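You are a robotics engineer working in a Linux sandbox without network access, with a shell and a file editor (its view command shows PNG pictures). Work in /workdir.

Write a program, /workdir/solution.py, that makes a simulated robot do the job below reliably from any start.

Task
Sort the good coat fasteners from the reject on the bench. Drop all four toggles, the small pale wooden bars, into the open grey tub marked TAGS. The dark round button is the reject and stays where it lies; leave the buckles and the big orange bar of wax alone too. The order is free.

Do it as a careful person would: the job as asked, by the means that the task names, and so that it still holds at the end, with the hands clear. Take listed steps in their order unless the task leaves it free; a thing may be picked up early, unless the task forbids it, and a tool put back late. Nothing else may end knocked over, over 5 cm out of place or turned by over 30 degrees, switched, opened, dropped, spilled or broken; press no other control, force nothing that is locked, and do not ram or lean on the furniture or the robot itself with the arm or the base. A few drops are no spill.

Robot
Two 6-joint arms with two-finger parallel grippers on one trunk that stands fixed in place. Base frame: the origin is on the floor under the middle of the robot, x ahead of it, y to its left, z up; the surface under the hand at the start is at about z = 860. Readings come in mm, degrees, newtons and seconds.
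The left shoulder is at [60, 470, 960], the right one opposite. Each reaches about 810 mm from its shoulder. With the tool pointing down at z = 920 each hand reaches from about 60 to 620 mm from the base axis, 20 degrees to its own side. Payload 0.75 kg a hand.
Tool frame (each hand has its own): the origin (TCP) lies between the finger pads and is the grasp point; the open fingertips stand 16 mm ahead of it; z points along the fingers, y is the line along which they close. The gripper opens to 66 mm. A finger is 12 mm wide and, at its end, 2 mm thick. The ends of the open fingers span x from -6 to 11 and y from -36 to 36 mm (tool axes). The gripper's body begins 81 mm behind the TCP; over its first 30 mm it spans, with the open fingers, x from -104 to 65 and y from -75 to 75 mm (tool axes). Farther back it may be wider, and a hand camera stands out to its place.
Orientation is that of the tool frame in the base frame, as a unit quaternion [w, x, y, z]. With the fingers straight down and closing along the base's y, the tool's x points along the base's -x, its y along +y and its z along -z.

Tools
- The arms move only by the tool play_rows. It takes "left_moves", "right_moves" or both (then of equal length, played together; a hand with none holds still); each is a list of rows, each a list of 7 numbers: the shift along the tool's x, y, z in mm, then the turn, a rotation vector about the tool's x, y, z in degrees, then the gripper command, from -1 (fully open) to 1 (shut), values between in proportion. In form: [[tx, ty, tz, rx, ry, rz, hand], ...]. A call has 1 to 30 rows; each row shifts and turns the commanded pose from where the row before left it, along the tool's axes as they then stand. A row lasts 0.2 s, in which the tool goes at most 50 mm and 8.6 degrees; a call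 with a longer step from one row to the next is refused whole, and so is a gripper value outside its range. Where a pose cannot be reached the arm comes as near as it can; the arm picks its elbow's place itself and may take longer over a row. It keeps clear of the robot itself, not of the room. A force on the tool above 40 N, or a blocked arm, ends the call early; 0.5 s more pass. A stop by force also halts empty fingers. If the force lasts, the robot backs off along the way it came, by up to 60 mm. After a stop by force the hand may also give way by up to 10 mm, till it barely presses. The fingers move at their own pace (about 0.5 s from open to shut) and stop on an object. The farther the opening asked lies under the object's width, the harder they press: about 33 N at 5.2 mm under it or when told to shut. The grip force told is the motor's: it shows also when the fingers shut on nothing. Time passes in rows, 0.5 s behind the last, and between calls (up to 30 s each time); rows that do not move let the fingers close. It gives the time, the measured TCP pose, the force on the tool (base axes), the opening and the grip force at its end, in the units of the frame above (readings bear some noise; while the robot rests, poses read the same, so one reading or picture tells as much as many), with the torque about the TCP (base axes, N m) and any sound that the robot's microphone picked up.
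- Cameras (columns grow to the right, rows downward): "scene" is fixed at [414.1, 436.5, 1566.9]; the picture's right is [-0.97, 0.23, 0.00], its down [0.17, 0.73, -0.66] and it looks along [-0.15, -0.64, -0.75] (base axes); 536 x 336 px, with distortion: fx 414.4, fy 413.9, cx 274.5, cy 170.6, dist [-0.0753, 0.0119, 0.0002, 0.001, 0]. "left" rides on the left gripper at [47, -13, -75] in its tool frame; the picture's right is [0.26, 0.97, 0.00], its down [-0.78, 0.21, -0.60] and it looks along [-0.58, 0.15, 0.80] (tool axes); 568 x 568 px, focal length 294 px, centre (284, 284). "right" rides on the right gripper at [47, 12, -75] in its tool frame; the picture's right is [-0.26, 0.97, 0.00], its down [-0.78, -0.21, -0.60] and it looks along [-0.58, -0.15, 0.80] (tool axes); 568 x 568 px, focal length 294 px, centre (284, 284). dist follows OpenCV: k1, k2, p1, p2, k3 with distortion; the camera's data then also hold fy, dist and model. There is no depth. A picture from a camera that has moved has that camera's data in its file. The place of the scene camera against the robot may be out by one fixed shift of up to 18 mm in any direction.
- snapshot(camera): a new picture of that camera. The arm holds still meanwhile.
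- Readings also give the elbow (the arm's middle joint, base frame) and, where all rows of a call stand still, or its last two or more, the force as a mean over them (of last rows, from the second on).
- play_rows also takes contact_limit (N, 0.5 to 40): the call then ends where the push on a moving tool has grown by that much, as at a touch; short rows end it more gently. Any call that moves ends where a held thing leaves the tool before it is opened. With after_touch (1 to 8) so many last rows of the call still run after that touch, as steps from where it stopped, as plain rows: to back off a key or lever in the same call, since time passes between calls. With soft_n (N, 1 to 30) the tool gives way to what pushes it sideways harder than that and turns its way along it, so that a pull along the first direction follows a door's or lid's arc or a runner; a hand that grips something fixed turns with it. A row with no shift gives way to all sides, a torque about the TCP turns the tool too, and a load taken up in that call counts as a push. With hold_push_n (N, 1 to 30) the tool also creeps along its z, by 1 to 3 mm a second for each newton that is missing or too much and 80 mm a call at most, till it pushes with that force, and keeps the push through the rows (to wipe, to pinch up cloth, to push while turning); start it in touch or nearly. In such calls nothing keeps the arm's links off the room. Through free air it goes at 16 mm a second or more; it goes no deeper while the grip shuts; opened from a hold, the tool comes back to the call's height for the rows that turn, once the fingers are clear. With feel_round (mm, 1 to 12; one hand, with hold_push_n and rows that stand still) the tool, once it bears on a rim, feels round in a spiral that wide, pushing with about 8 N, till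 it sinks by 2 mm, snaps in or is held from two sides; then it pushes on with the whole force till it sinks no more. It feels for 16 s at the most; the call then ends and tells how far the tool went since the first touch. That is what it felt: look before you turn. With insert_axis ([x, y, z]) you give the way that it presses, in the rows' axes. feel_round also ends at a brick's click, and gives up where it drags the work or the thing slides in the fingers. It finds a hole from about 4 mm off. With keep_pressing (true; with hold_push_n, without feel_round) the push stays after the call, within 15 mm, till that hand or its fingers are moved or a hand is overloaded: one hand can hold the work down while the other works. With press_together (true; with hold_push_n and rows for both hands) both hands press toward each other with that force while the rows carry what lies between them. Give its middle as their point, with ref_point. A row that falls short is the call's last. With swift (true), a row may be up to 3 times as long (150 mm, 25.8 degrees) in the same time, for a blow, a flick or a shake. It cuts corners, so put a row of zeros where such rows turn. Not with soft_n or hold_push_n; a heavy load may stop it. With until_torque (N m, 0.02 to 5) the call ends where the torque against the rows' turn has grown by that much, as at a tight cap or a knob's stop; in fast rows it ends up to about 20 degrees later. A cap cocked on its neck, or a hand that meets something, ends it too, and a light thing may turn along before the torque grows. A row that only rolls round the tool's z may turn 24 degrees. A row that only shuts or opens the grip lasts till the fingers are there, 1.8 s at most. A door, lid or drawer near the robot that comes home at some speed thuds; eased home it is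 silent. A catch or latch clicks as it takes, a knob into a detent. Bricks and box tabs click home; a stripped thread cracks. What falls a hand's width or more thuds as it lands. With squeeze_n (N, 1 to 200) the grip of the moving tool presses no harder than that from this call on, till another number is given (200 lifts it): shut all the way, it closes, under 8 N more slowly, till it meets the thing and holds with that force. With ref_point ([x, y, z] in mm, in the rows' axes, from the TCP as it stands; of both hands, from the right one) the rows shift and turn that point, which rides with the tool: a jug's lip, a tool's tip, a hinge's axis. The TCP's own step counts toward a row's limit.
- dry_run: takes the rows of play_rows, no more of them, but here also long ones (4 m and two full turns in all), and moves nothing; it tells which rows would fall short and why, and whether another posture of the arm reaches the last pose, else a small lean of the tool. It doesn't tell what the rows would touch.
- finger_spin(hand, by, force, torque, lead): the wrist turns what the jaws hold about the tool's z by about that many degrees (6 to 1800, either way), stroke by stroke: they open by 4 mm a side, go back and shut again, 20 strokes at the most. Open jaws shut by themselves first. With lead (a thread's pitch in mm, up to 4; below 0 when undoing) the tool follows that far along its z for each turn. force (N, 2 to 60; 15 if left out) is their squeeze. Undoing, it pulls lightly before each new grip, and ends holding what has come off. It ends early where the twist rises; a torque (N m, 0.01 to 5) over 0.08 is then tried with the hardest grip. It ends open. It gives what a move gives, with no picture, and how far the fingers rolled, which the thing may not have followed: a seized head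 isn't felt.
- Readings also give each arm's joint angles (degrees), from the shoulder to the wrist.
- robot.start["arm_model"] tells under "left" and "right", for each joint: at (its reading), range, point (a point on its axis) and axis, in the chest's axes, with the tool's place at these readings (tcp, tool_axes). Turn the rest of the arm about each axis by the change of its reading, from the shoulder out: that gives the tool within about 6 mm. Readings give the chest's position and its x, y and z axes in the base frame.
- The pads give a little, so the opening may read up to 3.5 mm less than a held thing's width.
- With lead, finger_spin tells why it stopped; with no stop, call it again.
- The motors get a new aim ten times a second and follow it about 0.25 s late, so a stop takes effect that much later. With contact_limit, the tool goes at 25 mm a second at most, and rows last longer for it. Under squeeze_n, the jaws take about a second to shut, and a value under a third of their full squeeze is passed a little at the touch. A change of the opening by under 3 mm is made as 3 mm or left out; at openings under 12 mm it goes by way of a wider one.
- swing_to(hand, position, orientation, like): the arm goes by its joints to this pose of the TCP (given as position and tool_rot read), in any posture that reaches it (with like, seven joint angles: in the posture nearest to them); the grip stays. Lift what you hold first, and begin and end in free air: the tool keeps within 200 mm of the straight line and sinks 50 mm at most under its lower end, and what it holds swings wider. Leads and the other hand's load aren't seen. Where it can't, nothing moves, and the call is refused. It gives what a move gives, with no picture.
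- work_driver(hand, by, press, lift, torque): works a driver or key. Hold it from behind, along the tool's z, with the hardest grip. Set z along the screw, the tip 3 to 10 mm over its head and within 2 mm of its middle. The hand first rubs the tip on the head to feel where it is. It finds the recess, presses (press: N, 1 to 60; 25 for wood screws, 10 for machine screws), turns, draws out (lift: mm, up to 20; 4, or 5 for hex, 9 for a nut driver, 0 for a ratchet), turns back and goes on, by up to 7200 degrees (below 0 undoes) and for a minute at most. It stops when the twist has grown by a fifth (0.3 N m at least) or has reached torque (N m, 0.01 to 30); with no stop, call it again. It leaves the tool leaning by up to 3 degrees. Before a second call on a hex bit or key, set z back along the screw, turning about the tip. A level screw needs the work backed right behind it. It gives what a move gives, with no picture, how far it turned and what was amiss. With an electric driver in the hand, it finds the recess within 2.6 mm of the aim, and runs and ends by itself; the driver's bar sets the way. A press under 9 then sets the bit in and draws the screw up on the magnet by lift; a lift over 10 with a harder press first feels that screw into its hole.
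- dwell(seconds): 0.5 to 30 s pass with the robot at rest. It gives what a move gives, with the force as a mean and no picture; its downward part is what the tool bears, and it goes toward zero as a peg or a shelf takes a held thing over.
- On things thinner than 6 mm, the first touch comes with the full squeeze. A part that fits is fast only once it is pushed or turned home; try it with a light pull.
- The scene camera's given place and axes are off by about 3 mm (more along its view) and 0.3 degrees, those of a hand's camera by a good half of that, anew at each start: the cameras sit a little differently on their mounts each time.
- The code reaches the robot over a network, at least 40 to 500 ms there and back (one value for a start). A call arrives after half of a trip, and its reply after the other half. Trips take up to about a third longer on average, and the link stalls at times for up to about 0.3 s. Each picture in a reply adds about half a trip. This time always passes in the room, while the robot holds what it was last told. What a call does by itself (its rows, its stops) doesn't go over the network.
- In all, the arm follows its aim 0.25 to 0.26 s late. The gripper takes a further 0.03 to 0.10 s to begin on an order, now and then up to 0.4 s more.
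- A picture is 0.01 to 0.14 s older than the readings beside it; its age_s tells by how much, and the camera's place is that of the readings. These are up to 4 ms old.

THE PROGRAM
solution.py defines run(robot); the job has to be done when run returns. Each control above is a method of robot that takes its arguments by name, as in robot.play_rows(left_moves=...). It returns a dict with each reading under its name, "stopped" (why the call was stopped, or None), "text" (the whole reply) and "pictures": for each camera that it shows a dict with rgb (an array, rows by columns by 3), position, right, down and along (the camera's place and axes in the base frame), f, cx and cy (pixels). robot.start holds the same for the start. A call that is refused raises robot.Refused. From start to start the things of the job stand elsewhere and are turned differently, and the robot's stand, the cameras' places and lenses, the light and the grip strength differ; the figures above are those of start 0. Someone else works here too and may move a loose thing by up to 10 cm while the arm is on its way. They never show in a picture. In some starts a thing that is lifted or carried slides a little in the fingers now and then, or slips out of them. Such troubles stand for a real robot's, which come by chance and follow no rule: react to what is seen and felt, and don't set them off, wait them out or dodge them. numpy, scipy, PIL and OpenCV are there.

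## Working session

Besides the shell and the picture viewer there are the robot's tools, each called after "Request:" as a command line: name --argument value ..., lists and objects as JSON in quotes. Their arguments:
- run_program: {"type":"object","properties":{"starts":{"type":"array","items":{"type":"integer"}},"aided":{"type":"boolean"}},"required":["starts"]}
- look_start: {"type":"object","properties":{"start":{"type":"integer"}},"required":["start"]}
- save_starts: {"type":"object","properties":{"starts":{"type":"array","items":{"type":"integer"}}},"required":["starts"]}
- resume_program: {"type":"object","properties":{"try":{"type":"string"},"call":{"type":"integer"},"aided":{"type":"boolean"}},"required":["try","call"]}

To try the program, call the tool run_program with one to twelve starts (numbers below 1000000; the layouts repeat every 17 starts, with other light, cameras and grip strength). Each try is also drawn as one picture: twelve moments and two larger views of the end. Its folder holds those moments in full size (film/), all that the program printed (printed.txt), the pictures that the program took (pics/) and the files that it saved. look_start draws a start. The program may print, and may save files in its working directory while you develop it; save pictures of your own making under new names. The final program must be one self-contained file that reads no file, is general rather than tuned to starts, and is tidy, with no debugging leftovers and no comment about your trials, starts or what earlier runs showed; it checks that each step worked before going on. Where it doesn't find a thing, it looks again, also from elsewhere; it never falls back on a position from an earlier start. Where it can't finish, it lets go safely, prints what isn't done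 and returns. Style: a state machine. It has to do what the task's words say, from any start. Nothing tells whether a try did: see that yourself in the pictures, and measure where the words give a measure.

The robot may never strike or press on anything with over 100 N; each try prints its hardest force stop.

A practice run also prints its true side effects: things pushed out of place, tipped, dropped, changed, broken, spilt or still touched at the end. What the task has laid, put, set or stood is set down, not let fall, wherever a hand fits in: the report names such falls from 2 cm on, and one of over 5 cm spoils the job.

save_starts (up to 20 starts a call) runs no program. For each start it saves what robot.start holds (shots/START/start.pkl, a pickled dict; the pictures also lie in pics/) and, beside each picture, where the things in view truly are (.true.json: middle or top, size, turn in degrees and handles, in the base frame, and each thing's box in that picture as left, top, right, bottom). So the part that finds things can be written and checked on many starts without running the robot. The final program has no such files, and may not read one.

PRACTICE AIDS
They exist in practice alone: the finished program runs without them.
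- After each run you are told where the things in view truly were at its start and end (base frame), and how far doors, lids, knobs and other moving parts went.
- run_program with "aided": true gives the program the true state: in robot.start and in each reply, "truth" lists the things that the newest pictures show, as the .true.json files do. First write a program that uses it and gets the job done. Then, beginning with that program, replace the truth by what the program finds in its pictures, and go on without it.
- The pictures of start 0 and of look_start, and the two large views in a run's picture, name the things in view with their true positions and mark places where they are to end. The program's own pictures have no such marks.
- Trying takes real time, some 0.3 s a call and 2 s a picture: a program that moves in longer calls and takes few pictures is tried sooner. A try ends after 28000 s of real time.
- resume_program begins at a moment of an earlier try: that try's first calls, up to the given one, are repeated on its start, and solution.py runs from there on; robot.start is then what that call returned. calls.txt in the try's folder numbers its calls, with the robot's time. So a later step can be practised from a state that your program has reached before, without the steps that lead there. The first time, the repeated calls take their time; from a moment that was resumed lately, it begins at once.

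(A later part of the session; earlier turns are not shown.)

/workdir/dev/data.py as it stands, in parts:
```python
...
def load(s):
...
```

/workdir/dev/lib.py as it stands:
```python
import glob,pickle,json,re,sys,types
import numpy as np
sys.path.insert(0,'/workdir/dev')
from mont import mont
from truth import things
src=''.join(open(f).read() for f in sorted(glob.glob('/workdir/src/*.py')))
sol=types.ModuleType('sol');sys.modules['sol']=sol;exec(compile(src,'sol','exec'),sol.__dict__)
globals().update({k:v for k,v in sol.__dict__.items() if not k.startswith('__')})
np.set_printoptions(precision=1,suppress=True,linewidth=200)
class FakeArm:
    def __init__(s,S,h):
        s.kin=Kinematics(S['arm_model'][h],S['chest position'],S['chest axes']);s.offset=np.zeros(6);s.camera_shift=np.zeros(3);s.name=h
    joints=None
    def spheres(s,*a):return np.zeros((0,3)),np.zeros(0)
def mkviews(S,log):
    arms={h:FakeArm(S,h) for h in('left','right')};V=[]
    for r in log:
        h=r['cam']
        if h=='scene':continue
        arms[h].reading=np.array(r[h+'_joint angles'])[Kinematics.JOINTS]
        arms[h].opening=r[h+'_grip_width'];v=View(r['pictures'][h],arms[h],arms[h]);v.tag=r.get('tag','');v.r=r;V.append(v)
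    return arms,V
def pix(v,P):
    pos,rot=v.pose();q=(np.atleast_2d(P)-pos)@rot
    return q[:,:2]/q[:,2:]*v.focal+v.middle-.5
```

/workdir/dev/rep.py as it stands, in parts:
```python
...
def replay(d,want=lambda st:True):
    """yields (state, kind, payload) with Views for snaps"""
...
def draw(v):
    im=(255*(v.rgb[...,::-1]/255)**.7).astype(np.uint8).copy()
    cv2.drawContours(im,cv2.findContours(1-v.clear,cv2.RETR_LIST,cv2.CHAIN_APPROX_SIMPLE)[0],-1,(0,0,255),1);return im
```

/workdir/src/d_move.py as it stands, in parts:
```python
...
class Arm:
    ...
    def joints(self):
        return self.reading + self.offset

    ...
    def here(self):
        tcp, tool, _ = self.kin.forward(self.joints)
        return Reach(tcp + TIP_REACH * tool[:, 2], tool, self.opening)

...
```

View /workdir/runs/008_start38/film.png

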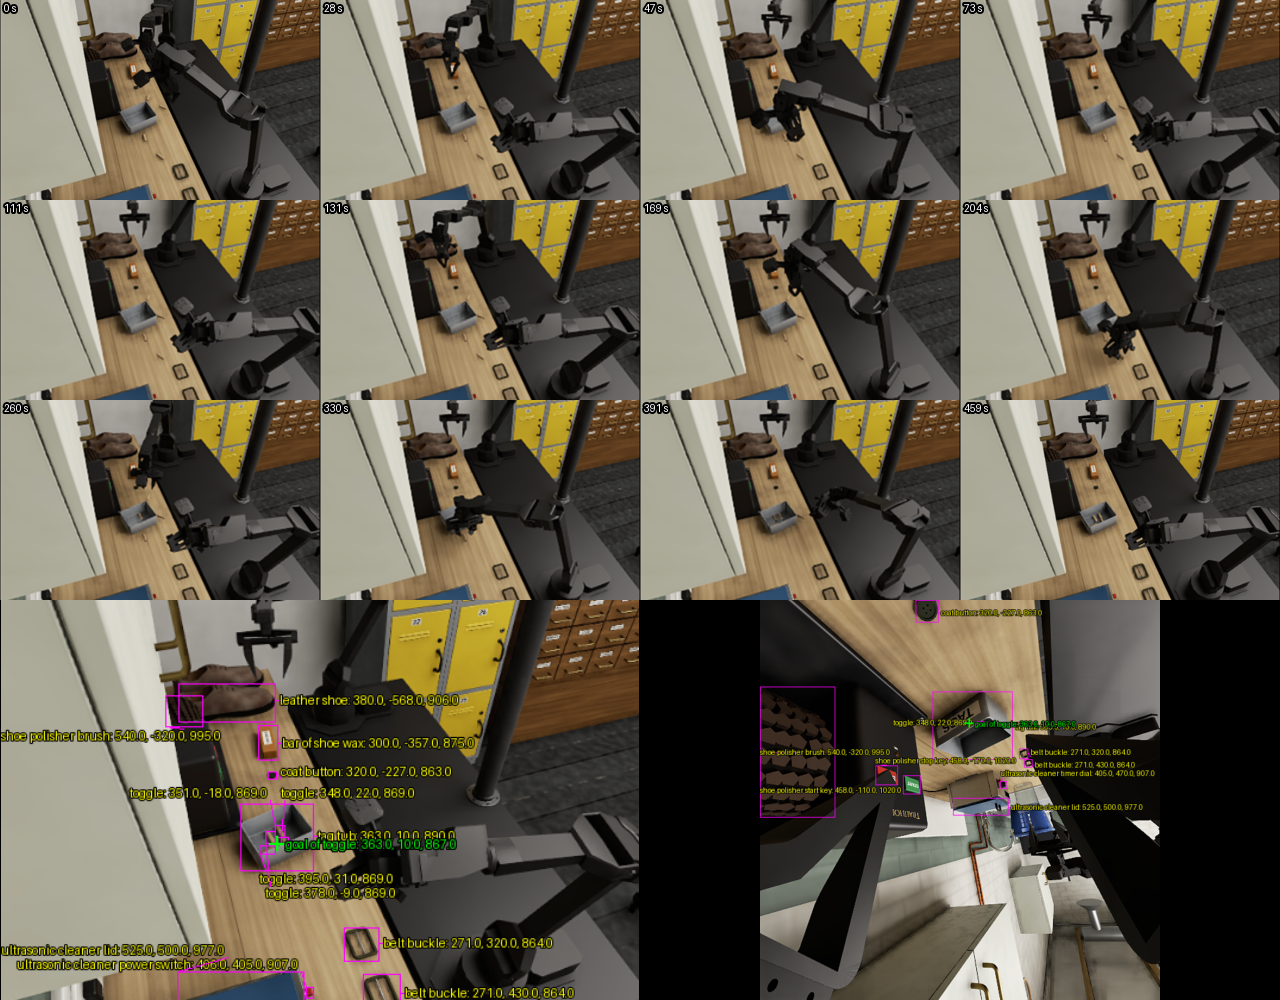

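Request:
run_program --starts '[1003,1005,1010,1011,1015,1016,1018,5000,77777,123456]'

```text
start 1003: the program ran to its end; ended at 437 s after 236 calls; force stops 0; side effects: none; picture: runs/009_start1003/film.png
truly, at the start (base frame, mm): toggle middle [355.0, -213.0, 865.0], turned 106.0 degrees; tag tub middle [442.0, -39.0, 890.0], turned 23.0 degrees; toggle middle [295.0, -180.0, 865.0], turned -68.0 degrees; toggle middle [321.0, 69.0, 865.0], turned 133.0 degrees; toggle middle [436.0, 94.0, 865.0], turned -63.0 degrees; shoe polisher start key middle [508.0, -210.0, 1020.0], slid to -0.0 (shut 0.0, open 2.0); shoe polisher stop key middle [508.0, -270.0, 1020.0], slid to -0.0 (shut 0.0, open 2.0); belt buckle middle [321.0, 220.0, 864.0], turned -90.0 degrees; coat button middle [370.0, -315.0, 863.0], turned -90.0 degrees; belt buckle middle [321.0, 330.0, 864.0], turned -90.0 degrees; ultrasonic cleaner power switch middle [455.0, 305.0, 907.0], slid to -0.0 (shut 0.0, open 16.0); bar of shoe wax middle [350.0, -445.0, 875.0], turned -6.0 degrees; shoe polisher brush middle [590.0, -420.0, 995.0], turned to 0.0 degrees (shut 0.0, open 360.0); ultrasonic cleaner lid middle [575.0, 400.0, 977.0], turned to -0.0 degrees (shut 0.0, open 100.0)
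truly, at the end (base frame, mm): toggle middle [429.0, -39.0, 869.0], turned -158.0 degrees; tag tub middle [442.0, -39.0, 890.0], turned 23.0 degrees; toggle middle [471.0, -19.0, 869.0], turned -99.0 degrees; toggle middle [440.0, -74.0, 869.0], turned 113.0 degrees; toggle middle [467.0, -55.0, 870.0], turned -51.0 degrees; shoe polisher stop key middle [508.0, -270.0, 1020.0], slid to -0.0 (shut 0.0, open 2.0); belt buckle middle [321.0, 330.0, 864.0], turned -90.0 degrees; shoe polisher start key middle [508.0, -210.0, 1020.0], slid to -0.0 (shut 0.0, open 2.0); coat button middle [370.0, -315.0, 863.0], turned -90.0 degrees; belt buckle middle [321.0, 220.0, 864.0], turned -90.0 degrees; ultrasonic cleaner power switch middle [455.0, 305.0, 907.0], slid to -0.0 (shut 0.0, open 16.0); ultrasonic cleaner timer dial middle [455.0, 370.0, 907.0], turned to 0.0 degrees (shut 0.0, open 70.0); bar of shoe wax middle [350.0, -445.0, 875.0], turned -6.0 degrees; ultrasonic cleaner lid middle [575.0, 400.0, 977.0], turned to -0.0 degrees (shut 0.0, open 100.0); shoe polisher brush middle [590.0, -420.0, 995.0], turned to 0.0 degrees (shut 0.0, open 360.0); measuring jug middle [400.0, 670.0, 932.0], turned 110.0 degrees
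truly, parts that move: shoe polisher start key slides from 0 (shut) to 2 (open) mm: -0 at the start, -0 to -0 on the way, -0 at the end; shoe polisher stop key slides from 0 (shut) to 2 (open) mm: -0 at the start, -0 to -0 on the way, -0 at the end; ultrasonic cleaner power switch slides from 0 (shut) to 16 (open) mm: -0 at the start, -0 to -0 on the way, -0 at the end; shoe polisher brush turns from 0 (shut) to 360 (open) degrees: 0 at the start, 0 to 0 on the way, 0 at the end; ultrasonic cleaner lid turns from 0 (shut) to 100 (open) degrees: -0 at the start, -0 to -0 on the way, -0 at the end; ultrasonic cleaner timer dial turns from 0 (shut) to 70 (open) degrees: 0 at the start, 0 to 0 on the way, 0 at the end; ultrasonic cleaner start key slides from 0 (shut) to 2 (open) mm: -0 at the start, -0 to -0 on the way, -0 at the end; shoe care bench brushes drawer slides from 0 (shut) to 300 (open) mm: 0 at the start, 0 to 0 on the way, 0 at the end
GRASP: the toggle is not where it was
All four toggles are in the tub.
surv(4) appr(r [354, -214] o38 c0 l0) gras(z-3.3 w10.9) carr(h17 l9) insp(1) appr(r [295, -182] o38 c0 l0) gras(z-2.1 w10.9) carr(h17 l20) insp(2) appr(l [322, 71] o38 c3 l0) gras(z-2.6 w10.9) carr(h30 l29) insp(3) appr(l [435, 95] o38 c4 l0) gras(z34.2 w38.0) reco() surv(1) appr(l [388, 138] o38 c2 l0) gras(z-2.2 w10.9) carr(h30 l29) insp(4) fini() t=437.2

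start 1005: the program ran to its end; ended at 407 s after 235 calls; force stops 0; side effects: none; picture: runs/009_start1005/film.png
truly, at the start (base frame, mm): toggle middle [427.0, -125.0, 865.0], turned 76.0 degrees; tag tub middle [504.0, 21.0, 890.0], turned 16.0 degrees; toggle middle [332.0, -104.0, 865.0], turned 138.0 degrees; toggle middle [445.0, 205.0, 865.0], turned 144.0 degrees; toggle middle [329.0, 170.0, 865.0], turned 101.0 degrees; belt buckle middle [371.0, 270.0, 864.0], turned -90.0 degrees; coat button middle [367.0, -230.0, 863.0], turned -90.0 degrees; shoe polisher start key middle [558.0, -160.0, 1020.0], slid to -0.0 (shut 0.0, open 2.0); shoe polisher stop key middle [558.0, -220.0, 1020.0], slid to -0.0 (shut 0.0, open 2.0); belt buckle middle [371.0, 380.0, 864.0], turned -90.0 degrees; bar of shoe wax middle [347.0, -360.0, 875.0], turned -6.0 degrees
truly, at the end (base frame, mm): tag tub middle [504.0, 21.0, 890.0], turned 16.0 degrees; toggle middle [509.0, 21.0, 869.0], turned 120.0 degrees; toggle middle [529.0, 37.0, 869.0], turned 144.0 degrees; toggle middle [503.0, -5.0, 869.0], turned 177.0 degrees; bar of shoe wax middle [347.0, -360.0, 875.0], turned -6.0 degrees; belt buckle middle [371.0, 270.0, 864.0], turned -90.0 degrees; belt buckle middle [371.0, 380.0, 864.0], turned -90.0 degrees; coat button middle [367.0, -230.0, 863.0], turned -90.0 degrees; ultrasonic cleaner power switch middle [506.0, 355.0, 907.0], slid to -0.0 (shut 0.0, open 16.0); shoe polisher stop key middle [558.0, -220.0, 1020.0], slid to -0.0 (shut 0.0, open 2.0); shoe polisher start key middle [558.0, -160.0, 1020.0], slid to -0.0 (shut 0.0, open 2.0); shoe polisher brush middle [640.0, -370.0, 995.0], turned to 0.0 degrees (shut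 0.0, open 360.0); ultrasonic cleaner lid middle [625.0, 450.0, 977.0], turned to -0.0 degrees (shut 0.0, open 100.0); leather shoe middle [480.0, -618.0, 906.0], turned -90.0 degrees
truly, parts that move: shoe polisher start key slides from 0 (shut) to 2 (open) mm: -0 at the start, -0 to -0 on the way, -0 at the end; shoe polisher stop key slides from 0 (shut) to 2 (open) mm: -0 at the start, -0 to -0 on the way, -0 at the end; shoe polisher brush turns from 0 (shut) to 360 (open) degrees: 0 at the start, 0 to 0 on the way, 0 at the end; ultrasonic cleaner start key slides from 0 (shut) to 2 (open) mm: -0 at the start, -0 to -0 on the way, -0 at the end; ultrasonic cleaner lid turns from 0 (shut) to 100 (open) degrees: -0 at the start, -0 to -0 on the way, -0 at the end; ultrasonic cleaner power switch slides from 0 (shut) to 16 (open) mm: -0 at the start, -0 to -0 on the way, -0 at the end; ultrasonic cleaner timer dial turns from 0 (shut) to 70 (open) degrees: 0 at the start, 0 to 0 on the way, 0 at the end; shoe care bench wax drawer slides from 0 (shut) to 300 (open) mm: 0 at the start, 0 to 0 on the way, 0 at the end
GRASP: the toggle is not where it was
All four toggles are in the tub.
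surv(4) appr(l [329, 174] o38 c1 l0) gras(z-0.9 w11.0) carr(h17 l20) insp(1) appr(l [445, 210] o38 c2 l0) gras(z33.9 w38.0) reco() surv(3) appr(l [450, 131] o38 c2 l0) gras(z-1.0 w11.0) carr(h30 l20) insp(2) appr(r [430, -122] o38 c0 l0) gras(z0.8 w11.0) carr(h30 l30) insp(3) appr(r [335, -101] o38 c1 l0) gras(z0.3 w11.0) carr(h30 l29) insp(4) fini() t=406.8

start 1010: the program ran to its end; ended at 504 s after 294 calls; force stops 0; side effects: none; picture: runs/009_start1010/film.png
truly, at the start (base frame, mm): toggle middle [416.0, -190.0, 865.0], turned 94.0 degrees; tag tub middle [371.0, -56.0, 890.0], turned 6.0 degrees; toggle middle [258.0, -72.0, 865.0], turned 2.0 degrees; toggle middle [344.0, 38.0, 865.0], turned 133.0 degrees; toggle middle [231.0, 140.0, 865.0], turned 176.0 degrees; shoe polisher start key middle [458.0, -160.0, 1020.0], slid to -0.0 (shut 0.0, open 2.0); shoe polisher stop key middle [458.0, -220.0, 1020.0], slid to -0.0 (shut 0.0, open 2.0); coat button middle [320.0, -284.0, 863.0], turned -90.0 degrees; belt buckle middle [271.0, 270.0, 864.0], turned -90.0 degrees; shoe polisher brush middle [540.0, -370.0, 995.0], turned to 0.0 degrees (shut 0.0, open 360.0); bar of shoe wax middle [300.0, -414.0, 875.0], turned -6.0 degrees; belt buckle middle [271.0, 380.0, 864.0], turned -90.0 degrees
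truly, at the end (base frame, mm): toggle middle [384.0, -31.0, 869.0], turned -13.0 degrees; tag tub middle [371.0, -56.0, 890.0], turned 6.0 degrees; toggle middle [357.0, -58.0, 869.0], turned -14.0 degrees; toggle middle [360.0, -76.0, 869.0], turned 167.0 degrees; toggle middle [403.0, -72.0, 869.0], turned 102.0 degrees; shoe polisher stop key middle [458.0, -220.0, 1020.0], slid to -0.0 (shut 0.0, open 2.0); ultrasonic cleaner power switch middle [405.0, 355.0, 907.0], slid to -0.0 (shut 0.0, open 16.0); shoe polisher start key middle [458.0, -160.0, 1020.0], slid to -0.0 (shut 0.0, open 2.0); coat button middle [320.0, -284.0, 863.0], turned -90.0 degrees; belt buckle middle [271.0, 270.0, 864.0], turned -90.0 degrees; belt buckle middle [271.0, 380.0, 864.0], turned -90.0 degrees; bar of shoe wax middle [300.0, -414.0, 875.0], turned -6.0 degrees; ultrasonic cleaner timer dial middle [405.0, 420.0, 907.0], turned to 0.0 degrees (shut 0.0, open 70.0); shoe polisher brush middle [540.0, -370.0, 995.0], turned to 0.0 degrees (shut 0.0, open 360.0); ultrasonic cleaner lid middle [525.0, 450.0, 977.0], turned to -0.0 degrees (shut 0.0, open 100.0); leather shoe middle [380.0, -618.0, 906.0], turned -90.0 degrees
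truly, parts that move: shoe polisher start key slides from 0 (shut) to 2 (open) mm: -0 at the start, -0 to -0 on the way, -0 at the end; shoe polisher stop key slides from 0 (shut) to 2 (open) mm: -0 at the start, -0 to -0 on the way, -0 at the end; shoe polisher brush turns from 0 (shut) to 360 (open) degrees: 0 at the start, 0 to 0 on the way, 0 at the end; ultrasonic cleaner lid turns from 0 (shut) to 100 (open) degrees: -0 at the start, -0 to -0 on the way, -0 at the end; shoe care bench brushes drawer slides from 0 (shut) to 300 (open) mm: 0 at the start, 0 to 0 on the way, 0 at the end; ultrasonic cleaner power switch slides from 0 (shut) to 16 (open) mm: -0 at the start, -0 to -0 on the way, -0 at the end; ultrasonic cleaner timer dial turns from 0 (shut) to 70 (open) degrees: 0 at the start, 0 to 0 on the way, 0 at the end; ultrasonic cleaner start key slides from 0 (shut) to 2 (open) mm: -0 at the start, -0 to -0 on the way, -0 at the end
GRASP: the toggle is not where it was
GRASP: the fingers shut to 0 mm, which is no toggle
All four toggles are in the tub.
surv(4) appr(r [259, -74] o38 c8 l7) gras(z-1.7 w11.1) carr(h17 l0) insp(1) appr(l [235, 137] o38 c3 l0) gras(z1.1 w10.9) carr(h17 l29) insp(2) appr(l [346, 35] o38 c16 l15) gras(z34.3 w38.0) reco() surv(2) appr(r [272, 55] o38 c34 l8) gras(z6.7 w38.0) reco() surv(2) appr(r [415, -193] o62 c100 l22) gras(z-2.0 w39.1) carr(h17 l20) insp(3) appr(l [273, 55] o38 c4 l0) gras(z1.1 w11.1) carr(h30 l20) insp(4) fini() t=503.8

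start 1011: the program ran to its end; ended at 302 s after 180 calls; force stops 0; side effects: none; picture: runs/009_start1011/film.png
truly, at the start (base frame, mm): toggle middle [482.0, -63.0, 865.0], turned -25.0 degrees; tag tub middle [492.0, 83.0, 890.0], turned 152.0 degrees; toggle middle [436.0, -129.0, 865.0], turned -106.0 degrees; toggle middle [360.0, 95.0, 865.0], turned 115.0 degrees; toggle middle [322.0, 157.0, 865.0], turned -8.0 degrees; belt buckle middle [371.0, 220.0, 864.0], turned -90.0 degrees; belt buckle middle [371.0, 330.0, 864.0], turned -90.0 degrees; coat button middle [420.0, -213.0, 863.0], turned -90.0 degrees; ultrasonic cleaner power switch middle [506.0, 305.0, 907.0], slid to -0.0 (shut 0.0, open 16.0); shoe polisher start key middle [558.0, -210.0, 1020.0], slid to -0.0 (shut 0.0, open 2.0); shoe polisher stop key middle [558.0, -270.0, 1020.0], slid to -0.0 (shut 0.0, open 2.0); bar of shoe wax middle [400.0, -343.0, 875.0], turned -6.0 degrees; ultrasonic cleaner start key middle [514.0, 460.0, 893.0], slid to -0.0 (shut 0.0, open 2.0); ultrasonic cleaner lid middle [625.0, 400.0, 977.0], turned to -0.0 degrees (shut 0.0, open 100.0)
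truly, at the end (base frame, mm): toggle middle [534.0, 85.0, 869.0], turned -68.0 degrees; tag tub middle [492.0, 83.0, 890.0], turned 152.0 degrees; toggle middle [476.0, 65.0, 874.0], turned -98.0 degrees; toggle middle [522.0, 62.0, 869.0], turned 117.0 degrees; toggle middle [483.0, 91.0, 869.0], turned -19.0 degrees; belt buckle middle [371.0, 330.0, 864.0], turned -90.0 degrees; bar of shoe wax middle [400.0, -343.0, 875.0], turned -6.0 degrees; belt buckle middle [371.0, 220.0, 864.0], turned -90.0 degrees; shoe polisher stop key middle [558.0, -270.0, 1020.0], slid to -0.0 (shut 0.0, open 2.0); coat button middle [420.0, -213.0, 863.0], turned -90.0 degrees; shoe polisher start key middle [558.0, -210.0, 1020.0], slid to -0.0 (shut 0.0, open 2.0); ultrasonic cleaner power switch middle [506.0, 305.0, 907.0], slid to -0.0 (shut 0.0, open 16.0); ultrasonic cleaner timer dial middle [505.0, 370.0, 907.0], turned to 0.0 degrees (shut 0.0, open 70.0); ultrasonic cleaner start key middle [514.0, 460.0, 893.0], slid to -0.0 (shut 0.0, open 2.0); ultrasonic cleaner lid middle [625.0, 400.0, 977.0], turned to -0.0 degrees (shut 0.0, open 100.0); shoe polisher brush middle [640.0, -420.0, 995.0], turned to 0.0 degrees (shut 0.0, open 360.0)
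truly, parts that move: ultrasonic cleaner power switch slides from 0 (shut) to 16 (open) mm: -0 at the start, -0 to -0 on the way, -0 at the end; shoe polisher start key slides from 0 (shut) to 2 (open) mm: -0 at the start, -0 to -0 on the way, -0 at the end; shoe polisher stop key slides from 0 (shut) to 2 (open) mm: -0 at the start, -0 to -0 on the way, -0 at the end; ultrasonic cleaner start key slides from 0 (shut) to 2 (open) mm: -0 at the start, -0 to -0 on the way, -0 at the end; ultrasonic cleaner lid turns from 0 (shut) to 100 (open) degrees: -0 at the start, -0 to -0 on the way, -0 at the end; shoe polisher brush turns from 0 (shut) to 360 (open) degrees: 0 at the start, 0 to 0 on the way, 0 at the end; ultrasonic cleaner timer dial turns from 0 (shut) to 70 (open) degrees: 0 at the start, 0 to 0 on the way, 0 at the end; shoe care bench wax drawer slides from 0 (shut) to 300 (open) mm: 0 at the start, 0 to 0 on the way, 0 at the end
All four toggles are in the tub.
surv(4) appr(l [325, 155] o38 c4 l0) gras(z0.3 w10.9) carr(h17 l10) insp(1) appr(l [363, 94] o38 c6 l7) gras(z0.7 w10.9) carr(h17 l20) insp(2) appr(r [437, -130] o38 c1 l0) gras(z-1.1 w10.9) carr(h45 l39) insp(3) appr(l [483, -65] o38 c79 l45) gras(z1.5 w11.1) carr(h30 l29) insp(4) fini() t=302.3

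start 1015: the program ran to its end; ended at 305 s after 179 calls; force stops 0; side effects: none; picture: runs/009_start1015/film.png
truly, at the start (base frame, mm): toggle middle [518.0, -147.0, 865.0], turned -164.0 degrees; tag tub middle [401.0, -1.0, 890.0], turned 85.0 degrees; toggle middle [345.0, -257.0, 865.0], turned -75.0 degrees; toggle middle [415.0, 145.0, 865.0], turned -126.0 degrees; toggle middle [356.0, 108.0, 865.0], turned -87.0 degrees; belt buckle middle [371.0, 220.0, 864.0], turned -90.0 degrees; leather shoe middle [480.0, -668.0, 906.0], turned -90.0 degrees; belt buckle middle [371.0, 330.0, 864.0], turned -90.0 degrees; leather shoe middle [480.0, -796.0, 906.0], turned -86.0 degrees; ultrasonic cleaner timer dial middle [505.0, 370.0, 907.0], turned to 0.0 degrees (shut 0.0, open 70.0); bar of shoe wax middle [400.0, -374.0, 875.0], turned -6.0 degrees; shoe polisher start key middle [558.0, -210.0, 1020.0], slid to -0.0 (shut 0.0, open 2.0); coat button middle [420.0, -244.0, 863.0], turned -90.0 degrees
truly, at the end (base frame, mm): toggle middle [406.0, 32.0, 869.0], turned -156.0 degrees; tag tub middle [401.0, -1.0, 890.0], turned 85.0 degrees; toggle middle [425.0, -17.0, 869.0], turned -2.0 degrees; toggle middle [403.0, 13.0, 869.0], turned -178.0 degrees; toggle middle [402.0, -35.0, 869.0], turned -42.0 degrees; belt buckle middle [371.0, 330.0, 864.0], turned -90.0 degrees; bar of shoe wax middle [400.0, -374.0, 875.0], turned -6.0 degrees; belt buckle middle [371.0, 220.0, 864.0], turned -90.0 degrees; shoe polisher stop key middle [558.0, -270.0, 1020.0], slid to -0.0 (shut 0.0, open 2.0); coat button middle [420.0, -244.0, 863.0], turned -90.0 degrees; ultrasonic cleaner power switch middle [506.0, 305.0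, 907.0], slid to -0.0 (shut 0.0, open 16.0); shoe polisher start key middle [558.0, -210.0, 1020.0], slid to -0.0 (shut 0.0, open 2.0); ultrasonic cleaner timer dial middle [505.0, 370.0, 907.0], turned to 0.0 degrees (shut 0.0, open 70.0); ultrasonic cleaner start key middle [514.0, 460.0, 893.0], slid to -0.0 (shut 0.0, open 2.0); ultrasonic cleaner lid middle [625.0, 400.0, 977.0], turned to -0.0 degrees (shut 0.0, open 100.0); shoe polisher brush middle [640.0, -420.0, 995.0], turned to 0.0 degrees (shut 0.0, open 360.0)
truly, parts that move: ultrasonic cleaner timer dial turns from 0 (shut) to 70 (open) degrees: 0 at the start, 0 to 0 on the way, 0 at the end; shoe polisher start key slides from 0 (shut) to 2 (open) mm: -0 at the start, -0 to -0 on the way, -0 at the end; shoe polisher stop key slides from 0 (shut) to 2 (open) mm: -0 at the start, -0 to -0 on the way, -0 at the end; shoe polisher brush turns from 0 (shut) to 360 (open) degrees: 0 at the start, 0 to 0 on the way, 0 at the end; ultrasonic cleaner lid turns from 0 (shut) to 100 (open) degrees: -0 at the start, -0 to -0 on the way, -0 at the end; ultrasonic cleaner power switch slides from 0 (shut) to 16 (open) mm: -0 at the start, -0 to -0 on the way, -0 at the end; ultrasonic cleaner start key slides from 0 (shut) to 2 (open) mm: -0 at the start, -0 to -0 on the way, -0 at the end; shoe care bench wax drawer slides from 0 (shut) to 300 (open) mm: 0 at the start, 0 to 0 on the way, 0 at the end
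All four toggles are in the tub.
surv(4) appr(l [413, 145] o38 c1 l0) gras(z1.9 w11.0) carr(h17 l9) insp(1) appr(r [339, -260] o38 c0 l0) gras(z2.1 w11.0) carr(h17 l9) insp(2) appr(l [353, 108] o38 c7 l7) gras(z1.7 w11.0) carr(h30 l20) insp(3) appr(r [514, -150] o26 c78 l22) gras(z2.0 w11.0) carr(h30 l19) insp(4) fini() t=305.2

start 1016: the program ran to its end; ended at 278 s after 181 calls; force stops 0; side effects: none; picture: runs/009_start1016/film.png
truly, at the start (base frame, mm): toggle middle [440.0, -178.0, 865.0], turned -39.0 degrees; tag tub middle [539.0, -23.0, 890.0], turned -176.0 degrees; toggle middle [363.0, -199.0, 865.0], turned 159.0 degrees; toggle middle [497.0, 78.0, 865.0], turned -65.0 degrees; toggle middle [357.0, -26.0, 865.0], turned 136.0 degrees; shoe polisher start key middle [558.0, -210.0, 1020.0], slid to -0.0 (shut 0.0, open 2.0); shoe polisher stop key middle [558.0, -270.0, 1020.0], slid to -0.0 (shut 0.0, open 2.0); belt buckle middle [371.0, 220.0, 864.0], turned -90.0 degrees; coat button middle [420.0, -244.0, 863.0], turned -90.0 degrees; bar of shoe wax middle [400.0, -374.0, 875.0], turned -6.0 degrees; belt buckle middle [371.0, 330.0, 864.0], turned -90.0 degrees; ultrasonic cleaner power switch middle [506.0, 305.0, 907.0], slid to -0.0 (shut 0.0, open 16.0); ultrasonic cleaner timer dial middle [505.0, 370.0, 907.0], turned to 0.0 degrees (shut 0.0, open 70.0); shoe polisher brush middle [640.0, -420.0, 995.0], turned to 0.0 degrees (shut 0.0, open 360.0)
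truly, at the end (base frame, mm): toggle middle [551.0, -24.0, 869.0], turned -88.0 degrees; tag tub middle [539.0, -23.0, 890.0], turned -176.0 degrees; toggle middle [573.0, -19.0, 869.0], turned 87.0 degrees; toggle middle [506.0, -39.0, 869.0], turned 139.0 degrees; toggle middle [526.0, -26.0, 869.0], turned 107.0 degrees; belt buckle middle [371.0, 330.0, 864.0], turned -90.0 degrees; bar of shoe wax middle [400.0, -374.0, 875.0], turned -6.0 degrees; belt buckle middle [371.0, 220.0, 864.0], turned -90.0 degrees; shoe polisher stop key middle [558.0, -270.0, 1020.0], slid to -0.0 (shut 0.0, open 2.0); coat button middle [420.0, -244.0, 863.0], turned -90.0 degrees; shoe polisher start key middle [558.0, -210.0, 1020.0], slid to -0.0 (shut 0.0, open 2.0); ultrasonic cleaner power switch middle [506.0, 305.0, 907.0], slid to -0.0 (shut 0.0, open 16.0); ultrasonic cleaner lid middle [625.0, 400.0, 977.0], turned to -0.0 degrees (shut 0.0, open 100.0); shoe polisher brush middle [640.0, -420.0, 995.0], turned to 0.0 degrees (shut 0.0, open 360.0); measuring jug middle [450.0, 670.0, 932.0], turned 110.0 degrees
truly, parts that move: shoe polisher start key slides from 0 (shut) to 2 (open) mm: -0 at the start, -0 to -0 on the way, -0 at the end; shoe polisher stop key slides from 0 (shut) to 2 (open) mm: -0 at the start, -0 to -0 on the way, -0 at the end; ultrasonic cleaner power switch slides from 0 (shut) to 16 (open) mm: -0 at the start, -0 to -0 on the way, -0 at the end; ultrasonic cleaner timer dial turns from 0 (shut) to 70 (open) degrees: 0 at the start, 0 to 0 on the way, 0 at the end; shoe polisher brush turns from 0 (shut) to 360 (open) degrees: 0 at the start, 0 to 0 on the way, 0 at the end; ultrasonic cleaner lid turns from 0 (shut) to 100 (open) degrees: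 -0 at the start, -0 to -0 on the way, -0 at the end; ultrasonic cleaner start key slides from 0 (shut) to 2 (open) mm: -0 at the start, -0 to -0 on the way, -0 at the end; shoe care bench brushes drawer slides from 0 (shut) to 300 (open) mm: 0 at the start, 0 to 0 on the way, 0 at the end
All four toggles are in the tub.
surv(4) appr(r [433, -185] o38 c2 l0) gras(z-1.0 w10.9) carr(h30 l30) insp(1) appr(r [353, -30] o38 c3 l0) gras(z-0.7 w11.2) carr(h30 l20) insp(2) appr(r [356, -204] o38 c4 l0) gras(z-0.4 w10.9) carr(h30 l30) insp(3) appr(l [493, 74] o38 c13 l15) gras(z0.5 w10.9) carr(h45 l30) insp(4) fini() t=278.1

start 1018: the program ran to its end; ended at 289 s after 178 calls; force stops 0; side effects: none; picture: runs/009_start1018/film.png
truly, at the start (base frame, mm): toggle middle [418.0, -203.0, 865.0], turned 0.0 degrees; tag tub middle [377.0, -82.0, 890.0], turned 127.0 degrees; toggle middle [346.0, -203.0, 865.0], turned -50.0 degrees; toggle middle [357.0, 61.0, 865.0], turned -119.0 degrees; toggle middle [267.0, 127.0, 865.0], turned -176.0 degrees; shoe polisher start key middle [508.0, -160.0, 1020.0], slid to -0.0 (shut 0.0, open 2.0); shoe polisher stop key middle [508.0, -220.0, 1020.0], slid to -0.0 (shut 0.0, open 2.0); coat button middle [370.0, -308.0, 863.0], turned -90.0 degrees; belt buckle middle [321.0, 270.0, 864.0], turned -90.0 degrees; bar of shoe wax middle [350.0, -438.0, 875.0], turned -6.0 degrees; shoe polisher brush middle [590.0, -370.0, 995.0], turned to 0.0 degrees (shut 0.0, open 360.0); ultrasonic cleaner power switch middle [455.0, 355.0, 907.0], slid to -0.0 (shut 0.0, open 16.0); belt buckle middle [321.0, 380.0, 864.0], turned -90.0 degrees; ultrasonic cleaner timer dial middle [455.0, 420.0, 907.0],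 turned to 0.0 degrees (shut 0.0, open 70.0)
truly, at the end (base frame, mm): toggle middle [398.0, -77.0, 875.0], turned 9.0 degrees; tag tub middle [377.0, -82.0, 890.0], turned 126.0 degrees; toggle middle [358.0, -56.0, 869.0], turned -60.0 degrees; toggle middle [387.0, -94.0, 869.0], turned 136.0 degrees; toggle middle [371.0, -109.0, 874.0], turned -122.0 degrees; belt buckle middle [321.0, 270.0, 864.0], turned -90.0 degrees; belt buckle middle [321.0, 380.0, 864.0], turned -90.0 degrees; shoe polisher stop key middle [508.0, -220.0, 1020.0], slid to -0.0 (shut 0.0, open 2.0); coat button middle [370.0, -308.0, 863.0], turned -90.0 degrees; bar of shoe wax middle [350.0, -438.0, 875.0], turned -6.0 degrees; ultrasonic cleaner timer dial middle [455.0, 420.0, 907.0], turned to 0.0 degrees (shut 0.0, open 70.0); shoe polisher start key middle [508.0, -160.0, 1020.0], slid to -0.0 (shut 0.0, open 2.0); shoe polisher brush middle [590.0, -370.0, 995.0], turned to 0.0 degrees (shut 0.0, open 360.0); ultrasonic cleaner start key middle [463.0, 510.0, 893.0], slid to -0.0 (shut 0.0, open 2.0); ultrasonic cleaner lid middle [575.0, 450.0, 977.0], turned to -0.0 degrees (shut 0.0, open 100.0); leather shoe middle [430.0, -618.0, 906.0], turned -90.0 degrees
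truly, parts that move: shoe polisher start key slides from 0 (shut) to 2 (open) mm: -0 at the start, -0 to -0 on the way, -0 at the end; shoe polisher stop key slides from 0 (shut) to 2 (open) mm: -0 at the start, -0 to -0 on the way, -0 at the end; shoe polisher brush turns from 0 (shut) to 360 (open) degrees: 0 at the start, 0 to 0 on the way, 0 at the end; ultrasonic cleaner power switch slides from 0 (shut) to 16 (open) mm: -0 at the start, -0 to -0 on the way, -0 at the end; ultrasonic cleaner timer dial turns from 0 (shut) to 70 (open) degrees: 0 at the start, 0 to 0 on the way, 0 at the end; ultrasonic cleaner start key slides from 0 (shut) to 2 (open) mm: -0 at the start, -0 to -0 on the way, -0 at the end; ultrasonic cleaner lid turns from 0 (shut) to 100 (open) degrees: -0 at the start, -0 to -0 on the way, -0 at the end; shoe care bench wax drawer slides from 0 (shut) to 300 (open) mm: 0 at the start, 0 to 0 on the way, 0 at the end
All four toggles are in the tub.
surv(4) appr(l [353, 64] o38 c0 l0) gras(z1.0 w11.0) carr(h17 l29) insp(1) appr(r [345, -202] o38 c27 l29) gras(z2.4 w11.0) carr(h17 l0) insp(2) appr(l [263, 129] o38 c2 l0) gras(z1.4 w11.0) carr(h30 l29) insp(3) appr(r [417, -201] o26 c35 l0) gras(z0.4 w11.0) carr(h30 l9) insp(4) fini() t=289.0

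start 5000: the program ran to its end; ended at 346 s after 182 calls; force stops 0; side effects: none; picture: runs/009_start5000/film.png
truly, at the start (base frame, mm): toggle middle [427.0, -125.0, 865.0], turned 75.0 degrees; tag tub middle [504.0, 21.0, 890.0], turned 16.0 degrees; toggle middle [332.0, -104.0, 865.0], turned 138.0 degrees; toggle middle [445.0, 205.0, 865.0], turned 144.0 degrees; toggle middle [329.0, 170.0, 865.0], turned 101.0 degrees; belt buckle middle [371.0, 270.0, 864.0], turned -90.0 degrees; coat button middle [367.0, -230.0, 863.0], turned -90.0 degrees; shoe polisher start key middle [558.0, -160.0, 1020.0], slid to -0.0 (shut 0.0, open 2.0); belt buckle middle [371.0, 380.0, 864.0], turned -90.0 degrees; shoe polisher stop key middle [558.0, -220.0, 1020.0], slid to -0.0 (shut 0.0, open 2.0); ultrasonic cleaner power switch middle [506.0, 355.0, 907.0], slid to -0.0 (shut 0.0, open 16.0); bar of shoe wax middle [347.0, -360.0, 875.0], turned -6.0 degrees; ultrasonic cleaner lid middle [625.0, 450.0, 977.0], turned to -0.0 degrees (shut 0.0, open 100.0)
truly, at the end (base frame, mm): tag tub middle [504.0, 21.0, 890.0], turned 16.0 degrees; toggle middle [523.0, 28.0, 869.0], turned 78.0 degrees; toggle middle [543.0, 7.0, 869.0], turned -64.0 degrees; toggle middle [499.0, -4.0, 869.0], turned -174.0 degrees; bar of shoe wax middle [347.0, -360.0, 875.0], turned -6.0 degrees; belt buckle middle [371.0, 270.0, 864.0], turned -90.0 degrees; belt buckle middle [371.0, 380.0, 864.0], turned -90.0 degrees; coat button middle [367.0, -230.0, 863.0], turned -90.0 degrees; ultrasonic cleaner power switch middle [506.0, 355.0, 907.0], slid to -0.0 (shut 0.0, open 16.0); shoe polisher stop key middle [558.0, -220.0, 1020.0], slid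 to -0.0 (shut 0.0, open 2.0); shoe polisher start key middle [558.0, -160.0, 1020.0], slid to -0.0 (shut 0.0, open 2.0); shoe polisher brush middle [640.0, -370.0, 995.0], turned to 0.0 degrees (shut 0.0, open 360.0); ultrasonic cleaner lid middle [625.0, 450.0, 977.0], turned to -0.0 degrees (shut 0.0, open 100.0); leather shoe middle [480.0, -618.0, 906.0], turned -90.0 degrees
truly, parts that move: shoe polisher start key slides from 0 (shut) to 2 (open) mm: -0 at the start, -0 to -0 on the way, -0 at the end; shoe polisher stop key slides from 0 (shut) to 2 (open) mm: -0 at the start, -0 to -0 on the way, -0 at the end; ultrasonic cleaner power switch slides from 0 (shut) to 16 (open) mm: -0 at the start, -0 to -0 on the way, -0 at the end; ultrasonic cleaner lid turns from 0 (shut) to 100 (open) degrees: -0 at the start, -0 to -0 on the way, -0 at the end; shoe polisher brush turns from 0 (shut) to 360 (open) degrees: 0 at the start, 0 to 0 on the way, 0 at the end; ultrasonic cleaner timer dial turns from 0 (shut) to 70 (open) degrees: 0 at the start, 0 to 0 on the way, 0 at the end; ultrasonic cleaner start key slides from 0 (shut) to 2 (open) mm: -0 at the start, -0 to -0 on the way, -0 at the end; shoe care bench wax drawer slides from 0 (shut) to 300 (open) mm: 0 at the start, 0 to 0 on the way, 0 at the end
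All four toggles are in the tub.
surv(4) appr(l [330, 174] o38 c1 l0) gras(z-0.1 w11.0) carr(h17 l20) insp(1) appr(l [445, 210] o38 c1 l0) gras(z-0.1 w11.0) carr(h17 l29) insp(2) appr(r [431, -121] o38 c1 l0) gras(z1.1 w11.0) carr(h30 l30) insp(3) appr(r [336, -101] o38 c1 l0) gras(z0.9 w11.0) carr(h30 l29) insp(4) fini() t=346.1

start 77777: the program ran to its end; ended at 306 s after 185 calls; force stops 0; side effects: none; picture: runs/009_start77777/film.png
truly, at the start (base frame, mm): toggle middle [427.0, -125.0, 865.0], turned 75.0 degrees; tag tub middle [504.0, 21.0, 890.0], turned 16.0 degrees; toggle middle [332.0, -104.0, 865.0], turned 138.0 degrees; toggle middle [445.0, 205.0, 865.0], turned 144.0 degrees; toggle middle [329.0, 170.0, 865.0], turned 101.0 degrees; belt buckle middle [371.0, 270.0, 864.0], turned -90.0 degrees; shoe polisher start key middle [558.0, -160.0, 1020.0], slid to -0.0 (shut 0.0, open 2.0); coat button middle [367.0, -230.0, 863.0], turned -90.0 degrees; belt buckle middle [371.0, 380.0, 864.0], turned -90.0 degrees; shoe polisher stop key middle [558.0, -220.0, 1020.0], slid to -0.0 (shut 0.0, open 2.0); ultrasonic cleaner power switch middle [506.0, 355.0, 907.0], slid to -0.0 (shut 0.0, open 16.0); ultrasonic cleaner timer dial middle [505.0, 420.0, 907.0], turned to 0.0 degrees (shut 0.0, open 70.0); bar of shoe wax middle [347.0, -360.0, 875.0], turned -6.0 degrees; ultrasonic cleaner lid middle [625.0, 450.0, 977.0], turned to -0.0 degrees (shut 0.0, open 100.0)
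truly, at the end (base frame, mm): toggle middle [491.0, 35.0, 869.0], turned 20.0 degrees; tag tub middle [504.0, 21.0, 890.0], turned 16.0 degrees; toggle middle [527.0, 22.0, 870.0], turned 90.0 degrees; toggle middle [545.0, 13.0, 869.0], turned -67.0 degrees; toggle middle [501.0, -6.0, 869.0], turned 180.0 degrees; bar of shoe wax middle [347.0, -360.0, 875.0], turned -6.0 degrees; belt buckle middle [371.0, 270.0, 864.0], turned -90.0 degrees; belt buckle middle [371.0, 380.0, 864.0], turned -90.0 degrees; coat button middle [367.0, -230.0, 863.0], turned -90.0 degrees; ultrasonic cleaner power switch middle [506.0, 355.0, 907.0], slid to -0.0 (shut 0.0, open 16.0); shoe polisher stop key middle [558.0, -220.0, 1020.0], slid to -0.0 (shut 0.0, open 2.0); ultrasonic cleaner timer dial middle [505.0, 420.0, 907.0], turned to 0.0 degrees (shut 0.0, open 70.0); shoe polisher start key middle [558.0, -160.0, 1020.0], slid to -0.0 (shut 0.0, open 2.0); shoe polisher brush middle [640.0, -370.0, 995.0], turned to 0.0 degrees (shut 0.0, open 360.0); ultrasonic cleaner lid middle [625.0, 450.0, 977.0], turned to -0.0 degrees (shut 0.0, open 100.0); leather shoe middle [480.0, -618.0, 906.0], turned -90.0 degrees
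truly, parts that move: shoe polisher start key slides from 0 (shut) to 2 (open) mm: -0 at the start, -0 to -0 on the way, -0 at the end; shoe polisher stop key slides from 0 (shut) to 2 (open) mm: -0 at the start, -0 to -0 on the way, -0 at the end; ultrasonic cleaner power switch slides from 0 (shut) to 16 (open) mm: -0 at the start, -0 to -0 on the way, -0 at the end; ultrasonic cleaner timer dial turns from 0 (shut) to 70 (open) degrees: 0 at the start, 0 to 0 on the way, 0 at the end; ultrasonic cleaner lid turns from 0 (shut) to 100 (open) degrees: -0 at the start, -0 to -0 on the way, -0 at the end; shoe polisher brush turns from 0 (shut) to 360 (open) degrees: 0 at the start, 0 to 0 on the way, 0 at the end; ultrasonic cleaner start key slides from 0 (shut) to 2 (open) mm: -0 at the start, -0 to -0 on the way, -0 at the end; shoe care bench wax drawer slides from 0 (shut) to 300 (open) mm: 0 at the start, 0 to 0 on the way, 0 at the end
All four toggles are in the tub.
surv(4) appr(l [330, 174] o38 c1 l0) gras(z0.0 w10.8) carr(h17 l20) insp(1) appr(l [445, 211] o38 c1 l0) gras(z-0.4 w10.8) carr(h17 l29) insp(2) appr(r [431, -122] o38 c1 l0) gras(z0.3 w10.8) carr(h30 l30) insp(3) appr(r [336, -102] o38 c1 l0) gras(z0.8 w10.8) carr(h30 l29) insp(4) fini() t=305.8

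start 123456: the program ran to its end; ended at 304 s after 184 calls; force stops 0; side effects: none; picture: runs/009_start123456/film.png
truly, at the start (base frame, mm): toggle middle [427.0, -125.0, 865.0], turned 76.0 degrees; tag tub middle [504.0, 21.0, 890.0], turned 16.0 degrees; toggle middle [332.0, -104.0, 865.0], turned 138.0 degrees; toggle middle [445.0, 205.0, 865.0], turned 144.0 degrees; toggle middle [329.0, 170.0, 865.0], turned 101.0 degrees; belt buckle middle [371.0, 270.0, 864.0], turned -90.0 degrees; shoe polisher start key middle [558.0, -160.0, 1020.0], slid to -0.0 (shut 0.0, open 2.0); coat button middle [367.0, -230.0, 863.0], turned -90.0 degrees; belt buckle middle [371.0, 380.0, 864.0], turned -90.0 degrees; shoe polisher stop key middle [558.0, -220.0, 1020.0], slid to -0.0 (shut 0.0, open 2.0); ultrasonic cleaner power switch middle [506.0, 355.0, 907.0], slid to -0.0 (shut 0.0, open 16.0); bar of shoe wax middle [347.0, -360.0, 875.0], turned -6.0 degrees; ultrasonic cleaner lid middle [625.0, 450.0, 977.0], turned to -0.0 degrees (shut 0.0, open 100.0)
truly, at the end (base frame, mm): tag tub middle [504.0, 21.0, 890.0], turned 16.0 degrees; toggle middle [518.0, 26.0, 869.0], turned 107.0 degrees; toggle middle [542.0, 11.0, 869.0], turned -61.0 degrees; toggle middle [500.0, -6.0, 869.0], turned -177.0 degrees; bar of shoe wax middle [347.0, -360.0, 875.0], turned -6.0 degrees; belt buckle middle [371.0, 270.0, 864.0], turned -90.0 degrees; belt buckle middle [371.0, 380.0, 864.0], turned -90.0 degrees; coat button middle [367.0, -230.0, 863.0], turned -90.0 degrees; ultrasonic cleaner power switch middle [506.0, 355.0, 907.0], slid to -0.0 (shut 0.0, open 16.0); shoe polisher stop key middle [558.0, -220.0, 1020.0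], slid to -0.0 (shut 0.0, open 2.0); shoe polisher start key middle [558.0, -160.0, 1020.0], slid to -0.0 (shut 0.0, open 2.0); shoe polisher brush middle [640.0, -370.0, 995.0], turned to 0.0 degrees (shut 0.0, open 360.0); ultrasonic cleaner lid middle [625.0, 450.0, 977.0], turned to -0.0 degrees (shut 0.0, open 100.0); leather shoe middle [480.0, -618.0, 906.0], turned -90.0 degrees
truly, parts that move: shoe polisher start key slides from 0 (shut) to 2 (open) mm: -0 at the start, -0 to -0 on the way, -0 at the end; shoe polisher stop key slides from 0 (shut) to 2 (open) mm: -0 at the start, -0 to -0 on the way, -0 at the end; ultrasonic cleaner power switch slides from 0 (shut) to 16 (open) mm: -0 at the start, -0 to -0 on the way, -0 at the end; ultrasonic cleaner lid turns from 0 (shut) to 100 (open) degrees: -0 at the start, -0 to -0 on the way, -0 at the end; shoe polisher brush turns from 0 (shut) to 360 (open) degrees: 0 at the start, 0 to 0 on the way, 0 at the end; ultrasonic cleaner timer dial turns from 0 (shut) to 70 (open) degrees: 0 at the start, 0 to 0 on the way, 0 at the end; ultrasonic cleaner start key slides from 0 (shut) to 2 (open) mm: -0 at the start, -0 to -0 on the way, -0 at the end; shoe care bench wax drawer slides from 0 (shut) to 300 (open) mm: 0 at the start, 0 to 0 on the way, 0 at the end
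All four toggles are in the tub.
surv(4) appr(l [329, 174] o38 c1 l0) gras(z-0.7 w11.0) carr(h17 l20) insp(1) appr(l [444, 210] o38 c2 l0) gras(z-1.1 w11.0) carr(h17 l29) insp(2) appr(r [429, -121] o38 c1 l0) gras(z0.7 w11.0) carr(h30 l30) insp(3) appr(r [335, -101] o38 c1 l0) gras(z0.3 w11.0) carr(h30 l29) insp(4) fini() t=304.4
```

```bash
cd /workdir && cat dev/rep.py | head -50; cat dev/td.py; python - <<'EOF'
import pickle, numpy as np
from PIL import Image
ims=[]
for r in ('009_start1005','009_start5000','009_start123456'):
    st,LOG=pickle.load(open(f'runs/{r}/log.pkl','rb'))
    s=[e for e in LOG if e[0]=='snap'][-1]
    ims.append(s[2]['pictures'][s[1]['camera']]['rgb'][100:420,120:460])
Image.fromarray(np.hstack(ims)).save('/tmp/m.png')
EOF
```

```text
from lib import *
class Rob:
    class Refused(Exception):pass
def replay(d,want=lambda st:True):
    """yields (state, kind, payload) with Views for snaps"""
    S,L=pickle.load(open(f'/workdir/runs/{d}/log.pkl','rb'));rb=Rob();rb.start=S
    arms={h:Arm(rb,h) for h in('right','left')}
    infos=[pickle.loads(r) for k,a,r in L if k=='info']
    for a,(o,c) in zip(arms.values(),infos[-1]['cal']):a.offset,a.camera_shift=o,c
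    st=None;info=None
    for k,a,r in L:
        if k=='state':st=a;yield st,'state',None,info
        elif k=='info':info=pickle.loads(r);yield st,'info',None,info
        elif k=='rows':
            h=list(a)[0][:-6];arms[h].note(r);yield st,'rows',(arms[h],np.array(a[h+'_moves']),r),info
        elif want(st):
            h=a['camera'];yield st,'view',View(r['pictures'][h],arms[h],arms['left' if h=='right' else 'right']),info
def draw(v):
    im=(255*(v.rgb[...,::-1]/255)**.7).astype(np.uint8).copy()
    cv2.drawContours(im,cv2.findContours(1-v.clear,cv2.RETR_LIST,cv2.CHAIN_APPROX_SIMPLE)[0],-1,(0,0,255),1);return im
from lib import *
def grasps(d):
    S,L=pickle.load(open(d+'/log.pkl','rb'));st=None;out=[]
    for k,a,r in L:
        if k=='state':
            st=a
            if a=='grasp':out.append([])
        if k=='rows' and st=='grasp':
            h=list(a)[0][:-6];out[-1].append((np.array(a[h+'_moves']),r[h+'_position'],r[h+'_force'],r[h+'_grip_width']))
    return out
if __name__=='__main__':
  for d in sys.argv[1:]:
    for g in grasps(d):
        print(' z',*['%.1f'%x[1][2] for x in g]);print(' F',*['%5.0f'%x[2][2] for x in g])
```

View /tmp/m.png

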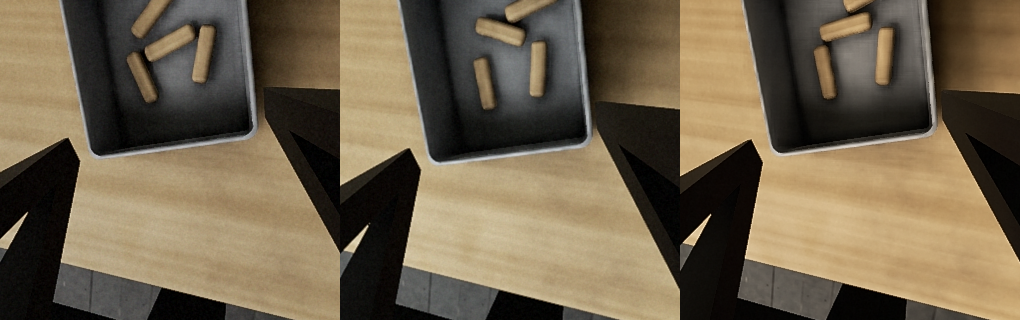

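```bash
cd /workdir/dev && cat > /tmp/a.py <<'EOF'
import sys; sys.path.insert(0,'/workdir/dev')
from rep import *
n=0;ims=[]
for st,k,p,info in replay('009_start1010',lambda s:s=='grasp'):
    if st=='grasp' and k=='state': n+=1
    if st=='grasp' and n==4:
        if k=='rows':
            a,rows,r=p; print(len(rows),rows[:,:3].sum(0).round(1),a.here().tip.round(1),r[a.name+'_force'],a.opening,a.joints.round(1))
        if k=='view': ims.append(draw(p))
print([ (a) for a in [pickle.loads(r)['cal'] for k,a,r in pickle.load(open('/workdir/runs/009_start1010/log.pkl','rb'))[1] if k=='info'][-1]])
EOF
python /tmp/a.py
```

```text
4 [0. 0. 0.] [262.1  46.2 940.8] [-7.3, -19.3, -3.1] 38.0 [ 70.6  37.2  54.6  -5.   81.5 -62.2]
2 [ 2.4 -0.7 23.2] [266.   50.2 922. ] [1.4, 3.6, 6.4] 38.0 [ 70.   37.8  57.2  -4.1  77.2 -60.2]
4 [ 2.4 -0.3 25.2] [269.3  51.7 896.7] [0.7, 2.9, 5.7] 38.0 [ 70.   39.1  59.8  -4.9  73.2 -61. ]
2 [-2.3  0.7 11.8] [269.2  54.7 885.1] [0.8, 2.1, 6.4] 38.0 [ 69.7  40.2  60.   -3.8  71.8 -61.9]
2 [ 3.4 -0.7 10.3] [274.   51.3 871. ] [-5.0, -13.4, 1.2] 38.0 [ 69.4  41.3  60.7  -4.6  70.9 -61.6]
1 [0. 0. 2.] [274.8  52.6 871.2] [0.1, 1.7, 5.4] 38.0 [ 69.4  41.3  60.7  -4.7  70.5 -61.7]
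1 [0. 0. 2.] [275.1  53.5 870.4] [0.6, 2.7, 6.3] 38.0 [ 69.4  41.4  60.7  -4.7  70.2 -61.7]
1 [ 0.  0. -5.] [274.7  52.3 869.7] [-2.4, -6.3, 0.1] 38.0 [ 69.4  41.4  60.8  -4.7  70.4 -61.7]
4 [0. 0. 0.] [274.6  52.  869.7] [-0.6, 0.7, 2.4] 0.0 [ 69.4  41.4  60.8  -4.7  70.5 -61.7]
4 [0. 0. 0.] [274.6  52.  869.7] [-0.4, 0.4, 2.6] 38.0 [ 69.4  41.4  60.8  -4.7  70.5 -61.7]
[(array([-0.4,  0.3, -0.1, -0.7,  1. ,  1.8]), array([ 0.8,  1. , -0.1])), (array([-0.1, -0.1,  0.3,  2.5, -2.5,  1.2]), array([-0.6,  0. ,  0. ]))]
```

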